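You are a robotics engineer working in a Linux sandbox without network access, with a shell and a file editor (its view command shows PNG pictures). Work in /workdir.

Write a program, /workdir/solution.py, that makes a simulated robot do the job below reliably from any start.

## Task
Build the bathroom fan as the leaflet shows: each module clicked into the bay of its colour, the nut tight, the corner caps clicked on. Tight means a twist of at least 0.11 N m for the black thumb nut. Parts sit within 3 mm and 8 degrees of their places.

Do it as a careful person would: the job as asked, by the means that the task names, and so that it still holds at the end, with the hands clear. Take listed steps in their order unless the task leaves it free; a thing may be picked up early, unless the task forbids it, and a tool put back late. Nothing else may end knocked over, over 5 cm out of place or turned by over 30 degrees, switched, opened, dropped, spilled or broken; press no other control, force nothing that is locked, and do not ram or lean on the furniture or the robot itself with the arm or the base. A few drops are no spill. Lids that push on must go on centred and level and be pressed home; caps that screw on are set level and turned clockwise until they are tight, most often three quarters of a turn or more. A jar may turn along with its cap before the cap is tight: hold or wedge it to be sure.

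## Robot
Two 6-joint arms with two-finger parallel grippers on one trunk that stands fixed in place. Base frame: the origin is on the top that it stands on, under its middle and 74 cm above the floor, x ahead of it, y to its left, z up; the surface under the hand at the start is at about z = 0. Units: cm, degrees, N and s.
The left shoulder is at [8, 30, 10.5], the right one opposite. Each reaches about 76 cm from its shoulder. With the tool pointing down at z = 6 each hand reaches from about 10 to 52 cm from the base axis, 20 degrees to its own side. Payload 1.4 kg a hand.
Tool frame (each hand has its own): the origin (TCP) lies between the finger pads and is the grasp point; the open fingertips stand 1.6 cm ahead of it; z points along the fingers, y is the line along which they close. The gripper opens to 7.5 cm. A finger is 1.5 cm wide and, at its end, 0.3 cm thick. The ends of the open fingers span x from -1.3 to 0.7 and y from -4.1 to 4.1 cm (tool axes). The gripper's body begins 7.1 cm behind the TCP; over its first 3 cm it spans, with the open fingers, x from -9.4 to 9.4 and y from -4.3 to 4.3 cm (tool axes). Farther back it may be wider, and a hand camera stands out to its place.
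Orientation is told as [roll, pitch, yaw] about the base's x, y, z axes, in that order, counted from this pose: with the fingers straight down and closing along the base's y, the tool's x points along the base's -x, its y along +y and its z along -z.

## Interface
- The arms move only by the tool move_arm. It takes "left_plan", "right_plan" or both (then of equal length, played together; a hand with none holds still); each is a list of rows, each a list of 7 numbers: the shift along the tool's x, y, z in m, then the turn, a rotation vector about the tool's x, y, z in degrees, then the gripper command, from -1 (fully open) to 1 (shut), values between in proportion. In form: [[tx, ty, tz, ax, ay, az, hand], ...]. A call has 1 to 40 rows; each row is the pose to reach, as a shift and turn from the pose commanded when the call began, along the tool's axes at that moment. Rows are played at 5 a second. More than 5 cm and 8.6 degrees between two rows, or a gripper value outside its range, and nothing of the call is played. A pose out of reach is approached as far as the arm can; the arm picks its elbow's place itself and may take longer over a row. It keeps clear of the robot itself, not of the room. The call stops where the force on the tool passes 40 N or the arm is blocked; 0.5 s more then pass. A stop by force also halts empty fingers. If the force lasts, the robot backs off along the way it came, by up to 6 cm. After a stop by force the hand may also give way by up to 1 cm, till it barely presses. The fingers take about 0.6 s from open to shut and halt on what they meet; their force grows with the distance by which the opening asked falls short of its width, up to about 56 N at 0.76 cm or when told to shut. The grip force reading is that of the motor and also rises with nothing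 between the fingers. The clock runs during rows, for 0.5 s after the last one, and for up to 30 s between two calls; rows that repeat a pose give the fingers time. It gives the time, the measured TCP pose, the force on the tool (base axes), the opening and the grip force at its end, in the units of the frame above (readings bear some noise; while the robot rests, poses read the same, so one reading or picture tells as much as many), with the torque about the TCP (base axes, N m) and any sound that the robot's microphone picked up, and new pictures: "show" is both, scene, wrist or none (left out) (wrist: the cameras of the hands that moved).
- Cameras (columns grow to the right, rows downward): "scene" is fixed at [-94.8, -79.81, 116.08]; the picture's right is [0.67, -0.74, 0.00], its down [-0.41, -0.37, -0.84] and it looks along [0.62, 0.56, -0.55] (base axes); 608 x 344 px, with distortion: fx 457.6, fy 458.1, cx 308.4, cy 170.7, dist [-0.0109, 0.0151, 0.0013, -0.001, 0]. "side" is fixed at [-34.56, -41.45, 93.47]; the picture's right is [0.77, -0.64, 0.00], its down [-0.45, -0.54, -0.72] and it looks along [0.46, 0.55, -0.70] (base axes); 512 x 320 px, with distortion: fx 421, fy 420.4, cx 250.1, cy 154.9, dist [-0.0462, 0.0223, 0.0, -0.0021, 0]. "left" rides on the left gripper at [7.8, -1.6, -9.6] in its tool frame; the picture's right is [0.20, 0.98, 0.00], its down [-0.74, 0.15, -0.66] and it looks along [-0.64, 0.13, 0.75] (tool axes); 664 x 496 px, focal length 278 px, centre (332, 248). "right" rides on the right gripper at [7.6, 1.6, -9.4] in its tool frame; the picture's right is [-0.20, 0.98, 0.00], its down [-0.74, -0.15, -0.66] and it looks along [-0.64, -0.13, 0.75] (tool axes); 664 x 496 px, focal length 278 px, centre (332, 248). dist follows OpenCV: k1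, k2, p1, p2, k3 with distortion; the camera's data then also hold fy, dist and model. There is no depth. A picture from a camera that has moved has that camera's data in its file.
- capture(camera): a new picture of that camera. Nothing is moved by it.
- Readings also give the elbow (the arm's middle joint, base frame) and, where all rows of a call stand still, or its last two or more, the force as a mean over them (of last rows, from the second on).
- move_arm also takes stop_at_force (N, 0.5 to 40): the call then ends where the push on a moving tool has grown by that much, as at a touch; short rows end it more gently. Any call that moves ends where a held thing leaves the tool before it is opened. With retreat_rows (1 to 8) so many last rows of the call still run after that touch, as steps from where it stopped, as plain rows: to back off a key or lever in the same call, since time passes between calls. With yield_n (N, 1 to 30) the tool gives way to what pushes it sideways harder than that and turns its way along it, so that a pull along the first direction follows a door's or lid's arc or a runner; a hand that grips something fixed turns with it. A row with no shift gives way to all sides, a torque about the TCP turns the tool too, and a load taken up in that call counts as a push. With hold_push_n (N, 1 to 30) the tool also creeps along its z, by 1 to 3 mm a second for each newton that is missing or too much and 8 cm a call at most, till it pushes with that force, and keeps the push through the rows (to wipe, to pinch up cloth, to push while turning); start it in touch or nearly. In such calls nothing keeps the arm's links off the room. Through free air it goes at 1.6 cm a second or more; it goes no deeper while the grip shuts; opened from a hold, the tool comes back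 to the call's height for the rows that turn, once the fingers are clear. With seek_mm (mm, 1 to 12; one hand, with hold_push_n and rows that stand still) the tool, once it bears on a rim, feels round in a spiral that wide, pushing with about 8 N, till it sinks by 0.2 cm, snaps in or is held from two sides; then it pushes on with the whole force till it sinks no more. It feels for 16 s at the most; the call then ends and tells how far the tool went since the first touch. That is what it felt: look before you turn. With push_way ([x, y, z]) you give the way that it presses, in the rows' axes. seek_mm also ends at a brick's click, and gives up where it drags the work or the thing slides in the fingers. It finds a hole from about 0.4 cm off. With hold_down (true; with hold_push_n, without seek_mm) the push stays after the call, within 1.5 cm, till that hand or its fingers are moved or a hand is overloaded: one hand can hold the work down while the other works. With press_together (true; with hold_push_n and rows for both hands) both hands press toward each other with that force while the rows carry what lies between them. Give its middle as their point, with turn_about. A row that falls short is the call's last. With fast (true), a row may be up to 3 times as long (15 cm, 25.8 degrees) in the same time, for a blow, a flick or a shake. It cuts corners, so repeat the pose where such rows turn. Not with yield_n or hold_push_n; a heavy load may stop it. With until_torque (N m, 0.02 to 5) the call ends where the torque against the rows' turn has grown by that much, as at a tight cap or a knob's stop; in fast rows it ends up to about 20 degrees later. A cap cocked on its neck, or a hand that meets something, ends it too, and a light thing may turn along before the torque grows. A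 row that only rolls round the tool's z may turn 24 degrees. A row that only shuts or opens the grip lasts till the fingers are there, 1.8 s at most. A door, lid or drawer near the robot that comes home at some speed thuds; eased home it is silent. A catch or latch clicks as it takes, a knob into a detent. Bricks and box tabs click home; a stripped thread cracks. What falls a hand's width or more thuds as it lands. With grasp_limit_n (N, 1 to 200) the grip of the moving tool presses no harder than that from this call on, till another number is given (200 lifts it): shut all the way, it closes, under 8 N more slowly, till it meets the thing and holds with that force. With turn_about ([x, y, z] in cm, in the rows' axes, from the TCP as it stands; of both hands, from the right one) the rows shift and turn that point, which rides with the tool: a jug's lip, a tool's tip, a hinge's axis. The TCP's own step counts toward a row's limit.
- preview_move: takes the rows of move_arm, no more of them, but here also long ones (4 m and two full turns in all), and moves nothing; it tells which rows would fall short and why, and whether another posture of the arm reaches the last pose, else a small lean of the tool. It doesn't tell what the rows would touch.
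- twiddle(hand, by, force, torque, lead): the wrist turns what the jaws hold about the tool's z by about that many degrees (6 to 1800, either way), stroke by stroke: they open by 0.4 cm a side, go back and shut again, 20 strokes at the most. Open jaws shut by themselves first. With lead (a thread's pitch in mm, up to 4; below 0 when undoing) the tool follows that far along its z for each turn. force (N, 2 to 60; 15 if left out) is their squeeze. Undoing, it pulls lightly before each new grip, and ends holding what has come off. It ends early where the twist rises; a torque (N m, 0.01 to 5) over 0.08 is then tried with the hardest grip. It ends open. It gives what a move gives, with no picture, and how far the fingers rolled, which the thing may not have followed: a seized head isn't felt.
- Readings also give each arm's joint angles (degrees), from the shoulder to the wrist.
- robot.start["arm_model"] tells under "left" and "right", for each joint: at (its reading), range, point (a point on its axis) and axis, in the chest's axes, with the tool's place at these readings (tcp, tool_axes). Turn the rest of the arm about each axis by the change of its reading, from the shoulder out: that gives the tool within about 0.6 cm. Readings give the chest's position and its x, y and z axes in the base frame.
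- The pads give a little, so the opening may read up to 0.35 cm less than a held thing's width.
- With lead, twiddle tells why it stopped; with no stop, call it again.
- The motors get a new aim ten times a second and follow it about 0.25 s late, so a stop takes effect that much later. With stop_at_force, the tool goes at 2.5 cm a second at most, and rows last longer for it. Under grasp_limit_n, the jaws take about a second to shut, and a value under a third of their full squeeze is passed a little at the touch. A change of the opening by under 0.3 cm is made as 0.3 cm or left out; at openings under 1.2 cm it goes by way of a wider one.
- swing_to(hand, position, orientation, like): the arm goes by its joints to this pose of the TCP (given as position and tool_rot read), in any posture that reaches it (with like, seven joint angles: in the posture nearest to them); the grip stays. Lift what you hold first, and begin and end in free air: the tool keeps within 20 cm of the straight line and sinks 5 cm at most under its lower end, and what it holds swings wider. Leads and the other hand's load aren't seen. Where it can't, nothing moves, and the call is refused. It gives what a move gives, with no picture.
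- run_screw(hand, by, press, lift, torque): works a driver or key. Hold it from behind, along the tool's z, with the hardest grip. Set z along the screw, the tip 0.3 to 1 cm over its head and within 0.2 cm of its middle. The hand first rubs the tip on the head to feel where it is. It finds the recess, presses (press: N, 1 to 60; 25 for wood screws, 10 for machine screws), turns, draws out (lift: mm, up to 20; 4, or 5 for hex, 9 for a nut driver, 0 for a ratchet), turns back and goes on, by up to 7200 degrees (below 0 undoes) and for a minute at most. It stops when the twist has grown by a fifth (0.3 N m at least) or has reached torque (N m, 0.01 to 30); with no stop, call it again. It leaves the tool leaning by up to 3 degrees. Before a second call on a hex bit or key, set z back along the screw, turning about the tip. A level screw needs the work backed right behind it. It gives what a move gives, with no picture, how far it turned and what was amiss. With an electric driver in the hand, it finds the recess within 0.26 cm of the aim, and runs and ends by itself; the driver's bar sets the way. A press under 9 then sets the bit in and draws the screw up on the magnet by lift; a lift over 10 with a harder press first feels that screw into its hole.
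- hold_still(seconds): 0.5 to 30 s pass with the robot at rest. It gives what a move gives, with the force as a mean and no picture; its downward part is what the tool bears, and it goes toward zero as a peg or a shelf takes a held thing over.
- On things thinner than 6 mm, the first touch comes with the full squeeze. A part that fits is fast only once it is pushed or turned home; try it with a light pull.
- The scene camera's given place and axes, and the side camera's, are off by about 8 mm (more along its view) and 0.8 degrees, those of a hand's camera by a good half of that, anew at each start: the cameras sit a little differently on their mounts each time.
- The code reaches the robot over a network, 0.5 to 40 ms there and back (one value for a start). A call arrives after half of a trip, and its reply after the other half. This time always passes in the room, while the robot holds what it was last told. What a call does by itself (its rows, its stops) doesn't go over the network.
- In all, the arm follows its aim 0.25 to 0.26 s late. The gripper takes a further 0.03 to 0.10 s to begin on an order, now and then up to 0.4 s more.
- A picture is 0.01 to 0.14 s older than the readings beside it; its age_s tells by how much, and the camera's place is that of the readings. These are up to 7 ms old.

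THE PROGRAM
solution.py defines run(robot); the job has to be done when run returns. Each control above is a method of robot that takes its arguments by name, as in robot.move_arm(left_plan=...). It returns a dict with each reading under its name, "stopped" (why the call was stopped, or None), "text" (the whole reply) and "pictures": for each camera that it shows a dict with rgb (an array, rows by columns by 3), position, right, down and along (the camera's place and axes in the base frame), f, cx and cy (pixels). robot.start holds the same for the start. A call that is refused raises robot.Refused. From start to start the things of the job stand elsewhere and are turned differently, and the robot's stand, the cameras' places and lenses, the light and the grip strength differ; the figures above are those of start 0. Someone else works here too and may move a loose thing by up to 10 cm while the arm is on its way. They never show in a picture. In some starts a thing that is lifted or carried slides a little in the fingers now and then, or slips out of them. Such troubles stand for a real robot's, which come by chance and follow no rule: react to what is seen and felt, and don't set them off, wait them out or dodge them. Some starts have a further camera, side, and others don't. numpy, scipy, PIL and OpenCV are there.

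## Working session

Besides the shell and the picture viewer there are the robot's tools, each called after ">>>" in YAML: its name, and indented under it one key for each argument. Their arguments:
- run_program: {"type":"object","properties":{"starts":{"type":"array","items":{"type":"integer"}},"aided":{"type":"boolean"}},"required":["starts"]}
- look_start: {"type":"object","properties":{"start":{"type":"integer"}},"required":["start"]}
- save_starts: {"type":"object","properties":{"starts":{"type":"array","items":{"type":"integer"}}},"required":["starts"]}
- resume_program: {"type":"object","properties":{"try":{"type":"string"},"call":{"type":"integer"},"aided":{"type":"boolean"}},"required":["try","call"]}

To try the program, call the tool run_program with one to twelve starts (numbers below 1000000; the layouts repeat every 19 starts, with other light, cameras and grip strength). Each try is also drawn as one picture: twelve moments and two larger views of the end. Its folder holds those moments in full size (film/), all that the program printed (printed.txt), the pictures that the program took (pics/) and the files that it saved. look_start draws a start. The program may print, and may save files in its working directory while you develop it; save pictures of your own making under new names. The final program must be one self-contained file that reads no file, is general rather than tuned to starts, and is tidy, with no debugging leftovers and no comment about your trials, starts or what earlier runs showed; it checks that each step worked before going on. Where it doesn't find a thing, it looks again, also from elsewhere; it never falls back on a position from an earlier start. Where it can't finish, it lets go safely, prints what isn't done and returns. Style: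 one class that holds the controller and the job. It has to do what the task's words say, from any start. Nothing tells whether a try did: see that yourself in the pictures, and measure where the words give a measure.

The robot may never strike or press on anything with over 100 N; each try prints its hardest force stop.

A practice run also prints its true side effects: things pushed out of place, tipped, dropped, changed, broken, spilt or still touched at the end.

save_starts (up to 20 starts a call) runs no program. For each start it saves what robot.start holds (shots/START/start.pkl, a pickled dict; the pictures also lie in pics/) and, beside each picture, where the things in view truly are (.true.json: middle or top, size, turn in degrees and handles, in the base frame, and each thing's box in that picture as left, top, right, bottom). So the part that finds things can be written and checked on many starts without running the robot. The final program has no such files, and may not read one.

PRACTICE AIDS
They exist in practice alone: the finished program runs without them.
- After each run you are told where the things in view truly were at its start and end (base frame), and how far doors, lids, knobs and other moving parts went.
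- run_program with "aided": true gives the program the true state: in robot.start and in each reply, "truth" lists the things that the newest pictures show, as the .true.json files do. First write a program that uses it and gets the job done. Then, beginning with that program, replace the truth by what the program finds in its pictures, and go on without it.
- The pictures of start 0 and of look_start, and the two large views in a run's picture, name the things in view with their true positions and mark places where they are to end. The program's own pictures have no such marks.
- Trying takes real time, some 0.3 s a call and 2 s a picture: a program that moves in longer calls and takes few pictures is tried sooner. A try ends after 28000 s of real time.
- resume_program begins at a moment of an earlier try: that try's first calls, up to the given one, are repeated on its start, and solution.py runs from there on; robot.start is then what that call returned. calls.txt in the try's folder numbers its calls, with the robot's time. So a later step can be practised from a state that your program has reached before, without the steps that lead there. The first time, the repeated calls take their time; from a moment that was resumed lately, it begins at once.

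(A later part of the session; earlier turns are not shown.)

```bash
            (xx, xy, yy), (nx, ny) = np.moveaxis(self.sample(view.slopes, pixels), -1, 0), np.moveaxis(normals, -1, 0)
            across = np.maximum(xx * nx * nx + 2 * xy * nx * ny + yy * ny * ny, 0)
            strength = np.maximum(np.sqrt(across) - np.sqrt(np.maximum(xx + yy - across, 0)), 0)
            strength *= (self.sample(view.rise, pixels) * normals).sum(-1) * edges[:, 6] >= 0
            scores.append((strength / (strength + 20)).mean(1))
        return poses[np.argmax(np.concatenate(scores))]

    def edge_offsets(self, view, pixels, normals, signs, reach):
        """How far along its normal each sample finds an edge, and that edge's contrast."""
        steps = np.arange(-reach - 1.25, reach + 1.3, 0.5)
        spots = pixels[:, None] + normals[:, None] * steps[:, None]
        along = (normals[:, ::-1] * [1, -1])[:, None]
        profile = sum(self.sample(view.image, spots + k * along) for k in (-1, -0.33, 0.33, 1)) / 4
        change, steps = profile[:, 3:] - profile[:, :-3], (steps[3:] + steps[:-3]) / 2
        contrast = np.linalg.norm(change, axis=2) * (change.sum(2) * signs[:, None] >= 0)
        before, here, after = contrast[:, :-2], contrast[:, 1:-1], contrast[:, 2:]
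        peaks = here * (here >= before) * (here > after)
        pick = np.arange(len(pixels)), np.argmax(peaks * np.exp(-0.5 * (steps[1:-1] / reach) ** 2), 1)
        bend = np.minimum(before[pick] - 2 * here[pick] + after[pick], -1e-6)
        return steps[1:-1][pick[1]] + 0.25 * np.clip((before[pick] - after[pick]) / bend, -2, 2), peaks[pick]

    def refine(self, view, edges, pose, doubt, expected=None, reaches=(3, 2, 1.5, 1.5)):
        """Fits a pose to the picture's edges; "doubt" is the covariance of its twist from the expected one."""
        expected, prior = pose if expected is None else expected, np.linalg.inv(doubt)
        for reach in reaches:
            pixels, normals = self.projected(view, edges, pose)
            offsets, contrast = self.edge_offsets(view, pixels, normals, edges[:, 6], reach)
            points = carried(pose, edges[:, :3])
            inside = (points - view.camera[:3, 3]) @ view.camera[:3, :3]
            slope = np.c_[normals, -(normals * inside[:, :2]).sum(1) / inside[:, 2]] * view.f / inside[:, 2:]
            slope = slope @ view.camera[:3, :3].T
            jacobian = np.c_[slope, np.radians(np.cross(points - pose[:3, 3], slope))]
            step = np.zeros(6)
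            for scale in (reach, reach / 2, reach / 3):
                weight = np.clip((contrast - 5) / 25, 0, 1) / (1 + ((offsets - jacobian @ step) / scale) ** 2) ** 2
                information = 4 * (jacobian.T * weight) @ jacobian
                step = np.linalg.solve(information + prior,
                                       4 * jacobian.T @ (weight * offsets) + prior @ twist_between(pose, expected))
            pose = twisted(pose, step)
        agree = (np.abs(offsets - jacobian @ step) < 0.8) & (contrast > 9)
        return Record(pose=pose, information=information, quality=agree.mean(), count=agree.sum(), edges=edges,
                      spread=np.linalg.inv(information + prior), view=view)

    def match(self, view, thing, poses, doubt, expected=None):
        """The best fit of a thing's shape near any of the poses; None if too little of it is in view."""
        screens = self.screens(view, thing)
        pose = poses[len(poses) // 2]
        for stage in ("search", "fit", "refit"):
            edges, share = self.visible_edges(view, thing.kind, pose, screens)
            if len(edges) < 14:
                return None
            if stage == "search":
                pose = self.best_match(view, edges, poses) if len(poses) > 1 else pose
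                expected = pose if expected is None else expected
            else:
                fit = self.refine(view, edges, pose, doubt, expected, (3, 2) if stage == "fit" else (1.5, 1.5))
                pose = fit.pose
        fit.share = share
        return fit

    # ------------------------------------------------------------------ calibration

    def sensitivity(self, view, point):
        """How a point seen in a view moves with the unknowns of its arm, and its doubt from the joints' play."""
        joints = self.jacobian(view.arm, view.posture, point)
        slide, axes = np.eye(6, 3), view.tool[:3, :3]
        full = np.zeros((6, len(self.estimate)))
        full[:, view.arm.unknowns] = np.hstack([
            slide, hinge_twists(np.eye(3)[:2], view.arm.base[:3, 3], point), joints,
            joints[:, 1:4] * self.levers(view.posture), slide @ axes, hinge_twists(axes.T, view.camera[:3, 3], point)])
        return full, (joints * JOINT_PLAY ** 2) @ joints.T + np.diag([0.02] * 3 + [0.05] * 3) ** 2

    def doubt_about(self, view, thing, pose):
        """The covariance of the twist by which a view shows a standing thing off its true pose."""
        slope, play = self.sensitivity(view, pose[:3, 3])
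        if thing is self.housing:
            slope[[0, 1, 5], [0, 1, 2]] = -1
        return slope @ self.covariance @ slope.T + play

    def calibrate(self, fit=None, thing=None):
        """Adds a sighting, and fits the housing's place and the arms' errors to all sightings."""
        if fit is not None:
            distance = np.linalg.norm(fit.pose[:3, 3] - fit.view.camera[:3, 3])
            ray = np.r_[fit.pose[:3, 3] - fit.view.camera[:3, 3], 0, 0, 0] / distance
            noise = np.linalg.inv(fit.information + np.diag([1e-2] * 3 + [1e-3] * 3))
            noise += np.outer(ray, ray) * (0.002 if thing.kind in ("housing", "grille") else 0.015) ** 2 * distance ** 2
            self.sightings.append(Record(view=Record(arm=fit.view.arm, posture=fit.view.posture), thing=thing,
                                         relative=np.linalg.solve(fit.view.camera, fit.pose), noise=noise))
        prior = np.diag(np.r_[[1e-3] * 3, ARM_DOUBT ** -2, ARM_DOUBT ** -2])
        for _ in range(3 if len(self.sightings) < 8 else 1):
            information, pull = prior.copy(), -prior @ np.r_[0, 0, 0, self.estimate[3:]]
            for arm in self.arms:
                mount = slice(arm.unknowns.stop - 6, arm.unknowns.stop)
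                for found, weight in arm.fingers:
                    information[mount, mount] += weight / len(arm.fingers) ** 0.5
                    pull[mount] += weight @ (found - self.estimate[mount]) / len(arm.fingers) ** 0.5
            for sighting in self.sightings:
                pose = self.placed(sighting.view).camera @ sighting.relative
                slope, play = self.sensitivity(sighting.view, pose[:3, 3])
                if sighting.thing is self.housing:
                    slope[[0, 1, 5], [0, 1, 2]] = -1
                    error, rows = twist_between(pose, self.housing.pose), list(range(6))
                else:
                    error = twist_between(pose, shift(z=-pose[2, 3]) @ upright(pose))
                    rows = [2, 3, 4] if sighting.thing.kind == "grille" else [2]
                weight = np.linalg.inv((sighting.noise + play)[np.ix_(rows, rows)])
                if sighting is not self.sightings[-1]:
                    weight /= 1 + error[rows] @ weight @ error[rows] / (4 * len(rows))
                information += slope[rows].T @ weight @ slope[rows]
                pull += slope[rows].T @ weight @ error[rows]
            self.covariance = np.linalg.inv(information)
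            self.estimate = self.estimate + self.covariance @ pull
            if self.housing.pose is not None:
                self.housing.pose = shift(*self.estimate[:2]) @ turn("z", self.estimate[2])
        for part in self.parts:
            if part.fitted:
                part.pose = self.housing.pose @ part.seat

    def measure_fingers(self, view):
        """Finds how the camera sits on the hand from the outline of the wide open fingers."""
        edges = []
        for side in (1, -1):
            front, back = ((points + [0, FULL_OPENING / 2, 0]) * [1, side, 1] for points in (FINGER_FRONT, FINGER_BACK))
            edges += [line(front[0], front[1], 14, -side, 0.1), line(front[1], front[2], 14, -side, 0.1),
                      line(back[0], front[0] - [0, 0.25 * side, 0], 4, -side, 0.25), line(back[1], back[0], 8, -side)]
        edges = np.vstack(edges)
        arm = view.arm
        in_tool = Record(**{**vars(view), "camera": arm.mount})
        pose = np.eye(4)
        for reach, step in ((1.05, 0.15), (0.15, 0.05)):
            x, y, z = grid(*[span(reach, step)] * 3)
            pose = self.best_match(in_tool, edges, pose @ shift(x, y, z))
        at_camera = shift(*arm.mount[:3, 3])
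        edges[:, :3] -= arm.mount[:3, 3]
        fit = self.refine(in_tool, edges, pose @ at_camera, np.diag(ARM_DOUBT[14:] ** 2), at_camera, (4, 3, 2, 1.5))
        if fit.quality > 0.6:
            weight = np.linalg.inv(np.linalg.inv(fit.information + 1e-3 * np.eye(6)) + np.diag([.03] * 3 + [.3] * 3) ** 2)
            arm.fingers.append((-twist_between(at_camera, fit.pose), weight))
            self.calibrate()
            self.placed(view)
        return fit

    def sight_housing(self, view):
        """The housing's pose as this view shows it, or None."""
        if self.housing.pose is None:
            return None
        doubt = self.doubt_about(view, self.housing, self.housing.pose)
        poses, reach = self.housing.pose[None], 3 * np.sqrt(doubt[[0, 1, 5], [0, 1, 5]])
        if reach[:2].max() > 0.4:
            x, y, yaw = grid(span(min(reach[0], 5), 0.2), span(min(reach[1], 5), 0.2), span(min(reach[2], 9), 1.5))
            poses = shift(x, y) @ self.housing.pose @ turn("z", yaw)
        fit = self.match(view, self.housing, poses, 4 * doubt, self.housing.pose)
        return fit if fit and fit.quality > 0.6 and fit.count > 60 else None

EOF
```

```text
(no output)
```

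```bash
cd /workdir; ls; ls src dev; cat src/a_head.py
```

```text
dev
layouts.txt
pics
runs
shots
solution.py
src
start0
viz
dev:
base.py
cal0.py
crop.py
ex2.py
ex3.py
ex4.py
fit_cal.py
fit_fing.py
fit_fing2.py
fit_housing.py
fit_parts.py
fit_parts2.py
geo.py
hous.pkl
kin.py
mont.py

src:
a_head.py
b_arm.py
c_see.py
"""Builds the bathroom fan: motor, impeller, nut, four modules, grille, four caps.

Lengths are in cm, angles in degrees and forces in N. A pose is a 4 x 4 matrix. A twist is a shift and
a rotation vector along the world's axes. A part's origin is the middle of its underside. A posture is
the six joint angles as the motors read them, signed alike for both arms.
"""
import itertools
from types import SimpleNamespace as Record

import cv2
import numpy as np
from scipy.spatial import ConvexHull
from scipy.spatial.transform import Rotation

# The robot.
UPPER_ARM, FOREARM, WRIST, TOOL = 26.4, (-6.0, 24.5), 7.4, (4.4, 0.0, 16.63)
STIFFNESS = np.array([80.0, 80.0, 80.0, 10.0, 10.0, 10.0])      # N m per radian
FULL_OPENING = 7.5
FINGERS_DOWN = np.diag([-1.0, 1.0, -1.0, 1.0])
FINGER_FRONT = np.array([[0.65, 0.25, 1.55], [0.68, 0.72, -1.13], [0.68, 2.25, -4.8]])
FINGER_BACK = np.array([[-0.62, 0.0, 1.5], [-2.2, 0.0, -0.5], [-2.95, 0.0, -2.5], [-3.95, 0.0, -5.0]])
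# Balls (x, y, z, radius) that cover a finger, counted from its pad, and the rest of the hand.
FINGER_BALLS = np.array(
    [[0.45, 0.12, 1.35, 0.22], [-0.45, 0.12, 1.3, 0.22], [0.35, 0.2, 0.5, 0.35], [-1.0, 0.2, 0.5, 0.35],
     [0.25, 0.3, -0.5, 0.45], [-1.7, 0.3, -0.6, 0.45], [0.1, 0.5, -1.9, 0.6], [-2.1, 0.5, -2.0, 0.6],
     [-0.2, 0.8, -3.5, 0.95], [-2.4, 0.8, -3.6, 0.95], [-0.4, 1.2, -5.4, 1.25], [-2.9, 1.2, -5.6, 1.25],
     [-5.4, 1.2, -7.0, 1.25]])
HAND_BALLS = np.array(
    [[x, y, -8.4, 1.6] for x in (-1.0, -4.4, -7.8) for y in (-3.2, 0.0, 3.2)]
    + [[-4.4, 0.0, -11.2, 3.2], [-4.4, 0.0, -14.5, 3.2], [3.0, 0.0, -11.0, 1.6]])
# Balls on the links: (number of the joint that carries it, x, y, z, radius).
LINK_BALLS = np.array(
    [[1, 0, 0, 8, 3.4], [1, 0, 0, 14, 3.4], [1, 0, 0, 20, 3.6], [2, 0, 0, 0, 4.6], [2, -5.5, 0, 6, 3.8],
     [2, -6, 0, 12, 3.2], [2, -6, 0, 18, 3.2], [2, -6, 0, 24.5, 3.9], [3, 3.5, 0, -3, 3.0],
     [3, 5.5, 0, -7.4, 3.2], [3, 0, 0, -7.4, 3.2]])
# What is unknown about an arm: base shift and tilt, joint offsets, sag, camera shift and turn.
ARM_DOUBT = np.array([1.2, 1.2, 0.8, 0.4, 0.4] + [1.0, 1.5, 1.5, 3.0, 2.5, 2.0] + [0.5] * 3
                     + [0.35] * 3 + [0.35] * 3)
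JOINT_PLAY = np.array([0.1, 0.1, 0.1, 0.2, 0.2, 0.25])

# The fan. "half" and "radius" give a part's outline, "nip" the height of the fingertips on it.
PLATE, BAY_WALL, PIN_TOP, CUP_RIM, PIN = 7.3, 7.8, 10.8, 3.5, 6.59
CORNERS = np.array([[-1, -1], [1, -1], [1, 1], [-1, 1]])
BAYS = {"blue": (6.12, 0.0), "black": (-6.12, 0.0), "orange": (0.0, -6.12), "green": (0.0, 6.12)}
KINDS = {
    "motor": Record(half=(0, 0), radius=2.06, top=3.6, nip=2.45, folds=2),
    "impeller": Record(half=(0, 0), radius=1.61, top=2.4, nip=1.5, folds=24),
    "nut": Record(half=(0, 0), radius=1.1, top=1.4, nip=0.4, folds=24),
    "blue": Record(half=(0.9, 1.2), radius=0.0, top=1.7, nip=0.75, folds=2),
    "black": Record(half=(0.9, 1.45), radius=0.0, top=1.7, nip=0.75, folds=2),
    "orange": Record(half=(1.6, 0.9), radius=0.0, top=1.7, nip=0.75, folds=2),
    "green": Record(half=(2.1, 0.9), radius=0.0, top=1.7, nip=0.75, folds=2),
    "grille": Record(half=(0, 0), radius=1.95, top=3.8, nip=2.65, folds=4),
    "cap": Record(half=(0, 0), radius=0.8, top=1.4, nip=0.4, folds=24),
}
GRILLE_FACE, SHAFT_TOP = 2.3, 7.2
# Upright blocks (x, y, half x, half y, radius, top) that make up a thing.
BLOCKS = {name: [(0, 0, *kind.half, kind.radius, kind.top)] for name, kind in KINDS.items()}
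BLOCKS["motor"] += [(0, 0, 0, 0, 0.35, SHAFT_TOP)]
BLOCKS["impeller"] += [(0, 0, 0, 0, 4.3, 1.4)]
BLOCKS["grille"] += [(0, 0, 8, 8, 0, GRILLE_FACE)]
BLOCKS["housing"] = ([(0, 0, 9, 9, 0, PLATE), (0, 0, 12, 1.5, 0, 0.6)]
                     + [(*xy, 0, 0, 0.8, 9.3) for xy in PIN * CORNERS]
                     + [(*xy, 0, 0, 0.4, PIN_TOP) for xy in PIN * CORNERS])


def shift(x=0.0, y=0.0, z=0.0):
    """The pose, or array of poses, that shifts by so much."""
    way = np.stack(np.broadcast_arrays(x, y, z), -1)
    pose = np.tile(np.eye(4), way.shape[:-1] + (1, 1))
    pose[..., :3, 3] = way
    return pose


def turn(axis, degrees):
    """The pose, or array of poses, that turns about the axis "x", "y" or "z"."""
    angle = np.radians(degrees)
    i, j = {"x": (1, 2), "y": (2, 0), "z": (0, 1)}[axis]
    pose = np.tile(np.eye(4), np.shape(angle) + (1, 1))
    pose[..., i, i] = pose[..., j, j] = np.cos(angle)
    pose[..., j, i], pose[..., i, j] = np.sin(angle), -np.sin(angle)
    return pose


def carried(pose, points):
    """The points as a pose, or each of an array of poses, carries them."""
    return points @ np.swapaxes(pose[..., :3, :3], -1, -2) + pose[..., None, :3, 3]


def twisted(pose, twist):
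    """The pose shifted, and turned about its own origin."""
    result = pose.copy()
    result[:3, :3] = Rotation.from_rotvec(twist[3:], degrees=True).as_matrix() @ pose[:3, :3]
    result[:3, 3] += twist[:3]
    return result


def twist_between(start, end):
    spin = Rotation.from_matrix(end[:3, :3] @ start[:3, :3].T).as_rotvec(degrees=True)
    return np.r_[end[:3, 3] - start[:3, 3], spin]


def hinge_twists(axes, pivots, point):
    """As columns, the twists at a point for one degree about each of these axes."""
    return np.vstack([np.radians(np.cross(axes, point - pivots)).T, np.transpose(axes)])


def heading(pose):
    return np.degrees(np.arctan2(pose[1, 0], pose[0, 0]))


def slant(pose):
    return np.degrees(np.arccos(np.clip(pose[2, 2], -1, 1)))


def upright(pose):
    return shift(*pose[:3, 3]) @ turn("z", heading(pose))


def grid(*axes):
    """All combinations of the values, as one flat array for each axis."""
    return [values.ravel() for values in np.meshgrid(*axes, indexing="ij")]


def span(reach, step):
    """Evenly spaced values from -reach to reach, zero among them."""
    count = int(np.ceil(reach / step))
    return np.linspace(-reach, reach, 2 * count + 1)


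def line(start, end, count, sign=0, trim=0.15):
    """Edge samples (point, tangent, sign); the sign is 1 where it is brighter to the edge's right."""
    start, way = np.array(start, float), np.subtract(end, start)
    points = start + way * np.linspace(trim, 1 - trim, count)[:, None]
    return np.hstack([points, np.tile(np.r_[way / np.linalg.norm(way), sign], (count, 1))])


def arc(centre, radius, count, sign=0, middle=0.0, reach=np.pi):
    """Edge samples on a level circle, anticlockwise, within so many radians of a direction."""
    angle = middle + reach * ((2 * np.arange(count) + 1) / count - 1)
    outward = np.stack([np.cos(angle), np.sin(angle), np.zeros(count)], 1)
    return np.hstack([centre + radius * outward, np.cross([0, 0, 1], outward), np.full((count, 1), sign)])


def sides(centre, half, z):
    """The four sides of a level rectangle, anticlockwise, as (start, end, outward normal)."""
    for a, b in zip(CORNERS, np.roll(CORNERS, -1, 0)):
        yield np.r_[centre + a * half, z], np.r_[centre + b * half, z], np.r_[(a + b) / 2, 0]


def block_corners(block, bottom=0.0):
    x, y, half_x, half_y, radius, top = block
    outline = arc([x, y, 0], radius, 16)[:, :2] if radius else [x, y] + CORNERS * [half_x, half_y]
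    return np.array([[*point, z] for point in outline for z in (bottom, top)])


def hull_planes(points):
    return np.unique(ConvexHull(points).equations.round(5), axis=0)


class FanBuilder:
    """The controller of both arms and the job."""

    class Stuck(Exception):
        """The job can't go on."""

    class Setback(Exception):
        """A step has failed and may be tried again."""
```

```bash
cd /workdir; cat src/b_arm.py
```

```text
    # ------------------------------------------------------------------ the arms' geometry

    def describe_arm(self, name, number):
        start = self.robot.start
        model, chest = start["arm_model"][name], np.array(start["chest position"])
        side = 1 if name == "left" else -1
        signs = np.array([-side, 1, 1, 1, side, side])
        limits = (np.delete(model["range"], 2, 0) - np.array([0, 0, 0, 0, 90, 0])[:, None]) * signs[:, None]
        arm = Record(name=name, side=side, limits=np.sort(limits, 1), grip=-1.0, load=None,
                     base=shift(*(chest + [*model["point"][0][:2], 0]).round(1)), trim=np.zeros(6),
                     unknowns=slice(3 + number * len(ARM_DOUBT), 3 + (number + 1) * len(ARM_DOUBT)),
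                     fingers=[], gain=None)
        picture = start["pictures"][name]
        arm.mount = np.linalg.inv(self.read_pose(arm, start)) @ self.stated_camera(picture)
        self.take_readings(arm, start)
        arm.command = arm.posture
        return arm

    @staticmethod
    def stated_camera(picture):
        pose = shift(*picture["position"])
        axes = np.transpose([picture["right"], picture["down"], picture["along"]])
        pose[:3, :3] = Rotation.from_matrix(axes).as_matrix()
        return pose

    @staticmethod
    def read_pose(arm, reply):
        roll, pitch, yaw = reply[arm.name + "_tool_rot"]
        return (shift(*reply[arm.name + "_position"]) @ turn("z", yaw) @ turn("y", pitch) @ turn("x", roll)
                @ FINGERS_DOWN)

    def take_readings(self, arm, reply):
        arm.posture = self.joints_for(np.linalg.inv(arm.base) @ self.read_pose(arm, reply))
        arm.width = reply[arm.name + "_width"]

    @staticmethod
    def chain(base, angles):
        """The frames of the six joints and of the tool."""
        a = np.moveaxis(angles, -1, 0)
        frames = [base @ turn("z", a[0])]
        for step in (shift(x=2.0) @ turn("y", a[1]), shift(z=UPPER_ARM) @ turn("y", a[2]),
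                     shift(FOREARM[0], 0, FOREARM[1]) @ turn("y", a[3] - 180),
                     shift(z=-WRIST) @ turn("x", a[4]), turn("z", a[5]), FINGERS_DOWN @ shift(*TOOL)):
            frames.append(frames[-1] @ step)
        return frames

    @staticmethod
    def joints_for(pose):
        """The joint angles for tool poses told from the arm's base; NaN beyond its reach."""
        wrist = pose[..., :3, 3] - pose[..., :3, :3] @ TOOL
        bearing = np.degrees(np.arctan2(wrist[..., 1], wrist[..., 0]))
        rest = turn("z", -bearing) @ pose @ FINGERS_DOWN
        pitch = np.arctan2(rest[..., 0, 2], rest[..., 2, 2])
        out = np.hypot(wrist[..., 0], wrist[..., 1]) - 2.0 + WRIST * np.sin(pitch)
        up = wrist[..., 2] + WRIST * np.cos(pitch)
        forearm = np.hypot(*FOREARM)
        cosine = (out ** 2 + up ** 2 - UPPER_ARM ** 2 - forearm ** 2) / (2 * UPPER_ARM * forearm)
        bend = np.arccos(np.where(np.abs(cosine) < 1, cosine, np.nan))
        shoulder = np.arctan2(out, up) - np.arctan2(forearm * np.sin(bend), UPPER_ARM + forearm * cosine)
        elbow = bend + np.arctan2(-FOREARM[0], FOREARM[1])
        others = [shoulder, elbow, pitch + np.pi - shoulder - elbow, np.arcsin(np.clip(-rest[..., 1, 2], -1, 1)),
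                  np.arctan2(rest[..., 1, 0], rest[..., 1, 1])]
        return np.stack([bearing, *np.degrees(others)], -1)

    @staticmethod
    def levers(posture):
        """How far the weight hangs out from shoulder, elbow and wrist, counted from a middling posture."""
        shoulder, elbow, wrist = np.moveaxis(np.radians(np.cumsum(posture[..., 1:4], -1)), -1, 0)
        hand, forearm = np.sin(wrist), np.sin(elbow - 0.24) - 1
        return np.stack([np.sin(shoulder) + 0.7 * forearm + 0.2 * hand, forearm + 0.3 * hand, hand], -1)

    def true_base(self, arm):
        return twisted(arm.base, np.r_[self.estimate[arm.unknowns][:5], 0])

    def joint_errors(self, arm, posture):
        known = self.estimate[arm.unknowns]
        errors = np.zeros_like(posture) + known[5:11]
        errors[..., 1:4] += known[11:14] * self.levers(posture)
        return errors

    def frames(self, arm, posture):
        """Where the joints and the tool truly are at these readings."""
        return self.chain(self.true_base(arm), posture + self.joint_errors(arm, posture))

    def tool(self, arm, posture=None):
        return self.frames(arm, arm.posture if posture is None else posture)[-1]

    def true_mount(self, arm):
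        return twisted(arm.mount, self.estimate[arm.unknowns][14:])

    def posture_for(self, arm, pose):
        angles = self.joints_for(np.linalg.inv(self.true_base(arm)) @ pose)
        return angles - self.joint_errors(arm, angles - self.joint_errors(arm, angles))

    @staticmethod
    def leeway(arm, posture):
        """The least angle by which a joint stays off its end."""
        spare = np.minimum(posture - arm.limits[:, 0], arm.limits[:, 1] - posture).min(-1)
        return np.nan_to_num(spare, nan=-90.0)

    def jacobian(self, arm, posture, point):
        frames = self.frames(arm, posture)[:6]
        axes = [frame[:3, k] for frame, k in zip(frames, (2, 1, 1, 1, 0, 2))]
        return hinge_twists(axes, np.array([frame[:3, 3] for frame in frames]), point)

    def bearing(self, arm, point):
        return np.degrees(np.arctan2(point[1] - arm.base[1, 3], point[0] - arm.base[0, 3]))

    def other(self, arm):
        return self.arms[self.arms[0] is arm]

    # ------------------------------------------------------------------ moving

    def play(self, arm, postures, look=False):
        """Sends the arm through the postures, one a row, and gives the last reply with all that was heard."""
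        postures, heard = np.array(postures), ""
        while len(postures):
            rows = np.linalg.inv(self.chain(arm.base, arm.command)[-1]) @ self.chain(arm.base, postures[:40])[-1]
            spins = Rotation.from_matrix(rows[:, :3, :3]).as_rotvec(degrees=True)
            count = max(1, int(np.cumprod(np.linalg.norm(spins, axis=1) < 100).sum()))
            plan = np.c_[rows[:, :3, 3] / 100, spins, np.full(len(rows), arm.grip)][:count]
            last = count == len(postures)
            reply = self.robot.move_arm(**{arm.name + "_plan": plan.tolist()},
                                        show="wrist" if look and last else "none")
            self.take_readings(arm, reply)
            heard += reply["text"]
            arm.command, postures = postures[count - 1], postures[count:]
            if reply["stopped"] or "out of reach" in reply["text"]:
                self.realign(arm, reply)
                break
        reply["halted"] = bool(reply["stopped"]) or "out of reach" in reply["text"]
        reply["clicked"] = "click" in heard
        return reply

    def realign(self, arm, reply):
        """Makes the commanded pose known again, as the pose that the arm is in."""
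        arm.command = arm.posture
        if "commanded pose is now the measured" not in reply["text"]:
            try:
                self.take_readings(arm, self.robot.swing_to(
                    hand=arm.name, position=reply[arm.name + "_position"],
                    orientation=reply[arm.name + "_tool_rot"], like=reply[arm.name + "_joint angles"]))
            except self.robot.Refused:
                pass

    def in_rows(self, arm, path, stride=4.0):
        """The path through these postures cut into rows of at most that stride (one, or one for each leg)."""
        path = np.array(path)
        poses = self.chain(arm.base, path)[-1]
        far = np.linalg.norm(np.diff(poses[:, :3, 3], axis=0), axis=1)
        spin = np.degrees(Rotation.from_matrix(poses[1:, :3, :3] @ np.swapaxes(poses[:-1, :3, :3], 1, 2)).magnitude())
        swing = np.abs(np.diff(path, axis=0)).max(1)
        time = np.r_[0, np.cumsum(np.max([far, spin * 0.58, swing * 0.45], 0) / stride + 1e-6)]
        marks = np.linspace(0, time[-1], int(np.ceil(time[-1])) + 1)[1:]
        return list(np.stack([np.interp(marks, time, joint) for joint in path.T], 1))

    def straight(self, arm, start, end):
        """Postures along the straight line between two postures' tool poses."""
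        first = self.tool(arm, start)
        twist = twist_between(first, self.tool(arm, end))
        path = self.posture_for(arm, np.array([twisted(first, twist * k) for k in np.linspace(0, 1, 9)]))
        path = np.where(np.isnan(path), np.linspace(start, end, 9), path)
        return self.within_limits(arm, path)

    @staticmethod
    def within_limits(arm, postures):
        return np.clip(postures, arm.limits[:, 0] + 2.2, arm.limits[:, 1] - 2.2)

    def quiver(self, arm, posture, point):
        """A small rocking about a point that stirs every joint, and so frees it of its friction."""
        jacobian = self.jacobian(arm, posture, point)
        options = np.array([(1, *signs) for signs in itertools.product((1, -1), repeat=5)]) * [.8, 1, 1, 1, 1, 1]
        best = options[np.argmin(np.linalg.norm(options @ jacobian[:3].T, axis=1))]
        return best - np.linalg.pinv(jacobian[:3]) @ jacobian[:3] @ best

    def glide(self, arm, pose, stride=1.5, rocks=0, look=False):
        """Takes the tool straight to a pose; with rocks, it dies down there so that friction leaves no error."""
        goal = self.posture_for(arm, pose)
        if self.leeway(arm, goal) < -3:
            raise self.Setback("a pose is out of reach")
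        goal = self.within_limits(arm, goal + arm.trim)
        rows = self.in_rows(arm, [arm.command, *self.straight(arm, arm.command, goal)], stride)
        quiver = self.quiver(arm, goal, pose[:3, 3] + pose[:3, 2])
        rows += [goal + quiver * 1.4 * (1 - k / rocks) * (-1) ** k for k in range(rocks)] + [goal]
        reply = self.play(arm, self.within_limits(arm, np.array(rows)), look)
        if rocks and not reply["halted"]:
            lag = goal - arm.posture
            if np.abs(lag).max() < 1.2:
                arm.trim += 0.5 * (lag - arm.trim)
        return reply

    def settle(self, arm, pose, within, tries=4):
        """Brings the fingertips to rest within so much, sideways, of where they are at that pose."""
        for _ in range(tries):
            if self.glide(arm, pose, rocks=10)["halted"]:
                raise self.Setback("the hand was stopped")
            miss = (self.tool(arm) - pose)[:3] @ [0, 0, 1.5, 1]
            if np.hypot(*miss[:2]) < within and abs(miss[2]) < 0.12:
                break
        return np.linalg.norm(miss)

    def set_opening(self, arm, width):
        arm.grip = float(np.clip(1 - 2 * width / FULL_OPENING, -1, 1))
        return self.play(arm, [arm.command] * 2)

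    # ------------------------------------------------------------------ keeping clear

    def obstacles(self, without=()):
        """Rows of (x, y, heading, half x, half y, radius, top) for all that is known to stand on the table."""
        rows = [(0, 0, 0, 0, 0, 5.6, 7.0), (-1, 0, 0, 0, 0, 4.4, 70.0)]
        rows += [(*arm.base[:2, 3], 0, 3.6, 10.0, 0, 0.3) for arm in self.arms]
        things = [part for part in self.parts if part.pose is not None and not any(part is p for p in without)]
        for thing in things + [self.housing] * (self.housing.pose is not None):
            for x, y, *size, top in BLOCKS[thing.kind]:
                centre = thing.pose @ [x, y, top, 1]
                rows.append((*centre[:2], heading(thing.pose), *size, centre[2]))
        return np.array(rows)

    @staticmethod
    def block_distance(blocks, points):
        x, y, angle, half_x, half_y, radius, top = blocks.T.astype(np.float32)
        points = points.astype(np.float32)
        dx, dy = points[..., :1] - x, points[..., 1:2] - y
        cos, sin = np.cos(np.radians(angle)), np.sin(np.radians(angle))
        u, v = np.abs(dx * cos + dy * sin) - half_x, np.abs(dy * cos - dx * sin) - half_y
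        beside = np.hypot(np.maximum(u, 0), np.maximum(v, 0)) + np.minimum(np.maximum(u, v), 0) - radius
        above = points[..., 2:] - top
        outside = np.hypot(np.maximum(beside, 0), np.maximum(above, 0))
        return (outside + np.minimum(np.maximum(beside, above), 0)).min(-1)

    def link_balls(self, frames):
        centres = [carried(frames[int(ball[0])], ball[None, 1:4]) for ball in LINK_BALLS]
        return np.concatenate(centres, -2), LINK_BALLS[:, 4]

    @staticmethod
    def hand_balls(arm):
        return np.vstack([HAND_BALLS, np.r_[arm.mount[:3, 3] - 0.9 * arm.mount[:3, 2], 2.3]])

    @staticmethod
    def load_balls(kind):
        """Points on the outside of a held part, as balls of no size."""
        points = np.vstack([block_corners(block) for block in BLOCKS[kind]])
        if kind == "grille":
            points = np.vstack([points, np.stack(grid(span(8, 1.2), span(8, 1.2), [0.0]), 1)])
        else:
            points = points[::3] if len(points) > 8 else points
        return np.c_[points, np.zeros(len(points))]

    def clearance(self, arm, postures, width, without=(), load=None):
        """For each posture, the room that the fingers have, the load, and the rest of the arm.

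        "wary" is the room left if the unexplored parts of the table were sheer walls.
        """
        frames = self.frames(arm, postures)
        finger = FINGER_BALLS + [0, width / 2, 0, 0]
        held = np.zeros((0, 4)) if load is None else self.load_balls(load.part.kind)
        if load is not None:
            held[:, :3] = carried(load.pose, held[:, :3])
        on_tool = np.vstack([finger, finger * [1, -1, 1, 1], held, self.hand_balls(arm)])
        links, link_sizes = self.link_balls(frames)
        centres = np.concatenate([carried(frames[-1], on_tool[:, :3]), links], 1)
        sizes = np.r_[on_tool[:, 3], link_sizes]
        fingers, body = 2 * len(finger), 2 * len(finger) + len(held)

        partner = self.other(arm)
        partner_frames = self.frames(partner, partner.posture)
        others, other_sizes = self.link_balls(partner_frames)
        partner_hand = np.array([[-4.4, 0, -11, 6.5], [-1, 0, -3.5, 6.5], [7, 0, -10, 4.5]])
        others = np.vstack([others, carried(partner_frames[-1], partner_hand[:, :3]), partner.base[:3, 3] - [0, 0, 3]])
        other_sizes = np.r_[other_sizes, partner_hand[:, 3], 6.0] + 1.5
        apart = (np.linalg.norm(centres[:, :, None] - others, axis=-1) - other_sizes).min(-1)

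        sheer, sloped = self.unexplored_distance(centres)
        room = np.min([self.block_distance(self.obstacles(without), centres), sloped, apart], 0)
        hand = slice(0, len(on_tool))
        trunk = np.array([(*arm.base[:2, 3], 0, 0, 0, 4.6, 14.0)])
        own = np.linalg.norm(centres[:, hand, None] - links[:, None, :3], axis=-1) - link_sizes[:3]
        room[:, hand] = np.min([room[:, hand], self.block_distance(trunk, centres[:, hand]), own.min(-1)], 0)
        room, floor = room - sizes, centres[..., 2] - sizes
        return Record(fingers=room[:, :fingers].min(1), body=np.minimum(room, floor)[:, body:].min(1),
                      all=np.minimum(room, floor).min(1), wary=(sheer - sizes).min(1))

    def raised(self, arm, posture, height, reach):
        """A posture like that one with the wrist at least so high and at most so far out."""
        wrist = self.chain(np.eye(4), posture)[4][:3, 3]
        out, up = min(np.hypot(*wrist[:2]), reach), max(wrist[2], height - arm.base[2, 3])
        for tilt in range(int(max(0, 180 - posture[1:4].sum())) // 2, 90, 3):
            result = self.joints_for(shift(out, 0, up) @ turn("y", -tilt) @ FINGERS_DOWN @ shift(*TOOL))
            if self.leeway(arm, result) > 4:
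                return np.r_[posture[0], result[1:4], posture[4:]]
        return posture

    def route(self, arm, goal):
        """The clearest of the short ways to a posture, in fine steps, and the room at each step."""
        start, best = arm.command, None
        width = max(arm.width, FULL_OPENING * (1 - arm.grip) / 2)
        without = [arm.load.part] if arm.load else []
        ways = [[]]
        for reach, height in itertools.product((99, 34, 24), (26, 31, 35, 39, 44)):
            first, last = (self.raised(arm, end, height, reach) for end in (start, goal))
            if reach == 99:
                ways.append([first, last])
            else:
                ways.append([self.raised(arm, start, height, 99), first, last, self.raised(arm, goal, height, 99)])
        for vias in ways:
            corners = [start, *vias, goal]
            path = np.vstack([np.linspace(a, b, 2 + int(np.abs(b - a).max() / 1.8))
                              for a, b in zip(corners, corners[1:])])
            room = self.clearance(arm, path, width, without, arm.load)
            gone = np.r_[0, np.cumsum(np.abs(np.diff(path, axis=0)).max(1))]
            cost = gone[-1]
            for have, weight in ((room.all, 500), (room.wary, 12)):
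                wanted = np.minimum(2.0, np.minimum(have[0] + 0.12 * gone, have[-1] + 0.12 * (gone[-1] - gone)))
                cost += weight * np.max(wanted - have)
            safe = room.all.min() > min(0.5, room.all[0] - 0.25, room.all[-1] - 0.25)
            if safe and (best is None or cost < best.cost):
                best = Record(cost=cost, path=path, room=room.all)
                if cost < gone[-1] + 20:
                    break
        return best

    def allowed(self, arm, postures):
        """Whether the robot's own check lets the arm through these postures."""
        postures = np.array(postures)[np.unique(np.linspace(0, len(postures) - 1, 40).round().astype(int))]
        rows = np.linalg.inv(self.chain(arm.base, arm.command)[-1]) @ self.chain(arm.base, postures)[-1]
        spins = Rotation.from_matrix(rows[:, :3, :3]).as_rotvec(degrees=True)
        plan = np.c_[rows[:, :3, 3] / 100, spins, np.full(len(rows), arm.grip)]
        try:
            return "fall short" not in self.robot.preview_move(**{arm.name + "_plan": plan.tolist()})["text"]
        except self.robot.Refused:
            return True

    def travel(self, arm, goal, then=(), look=False):
        """Goes to a posture if a clear way leads there and on through the postures "then"; else gives None."""
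        way = self.route(arm, goal)
        if way is None:
            return None
        rows = self.in_rows(arm, way.path, np.clip(0.6 + 0.8 * way.room[1:], 1.4, 4.0)) + [goal]
        if not self.allowed(arm, rows + list(then)):
            return None
        reply = self.play(arm, rows, look)
        if reply["halted"]:
            raise self.Setback("the arm was stopped on its way")
        return reply
```

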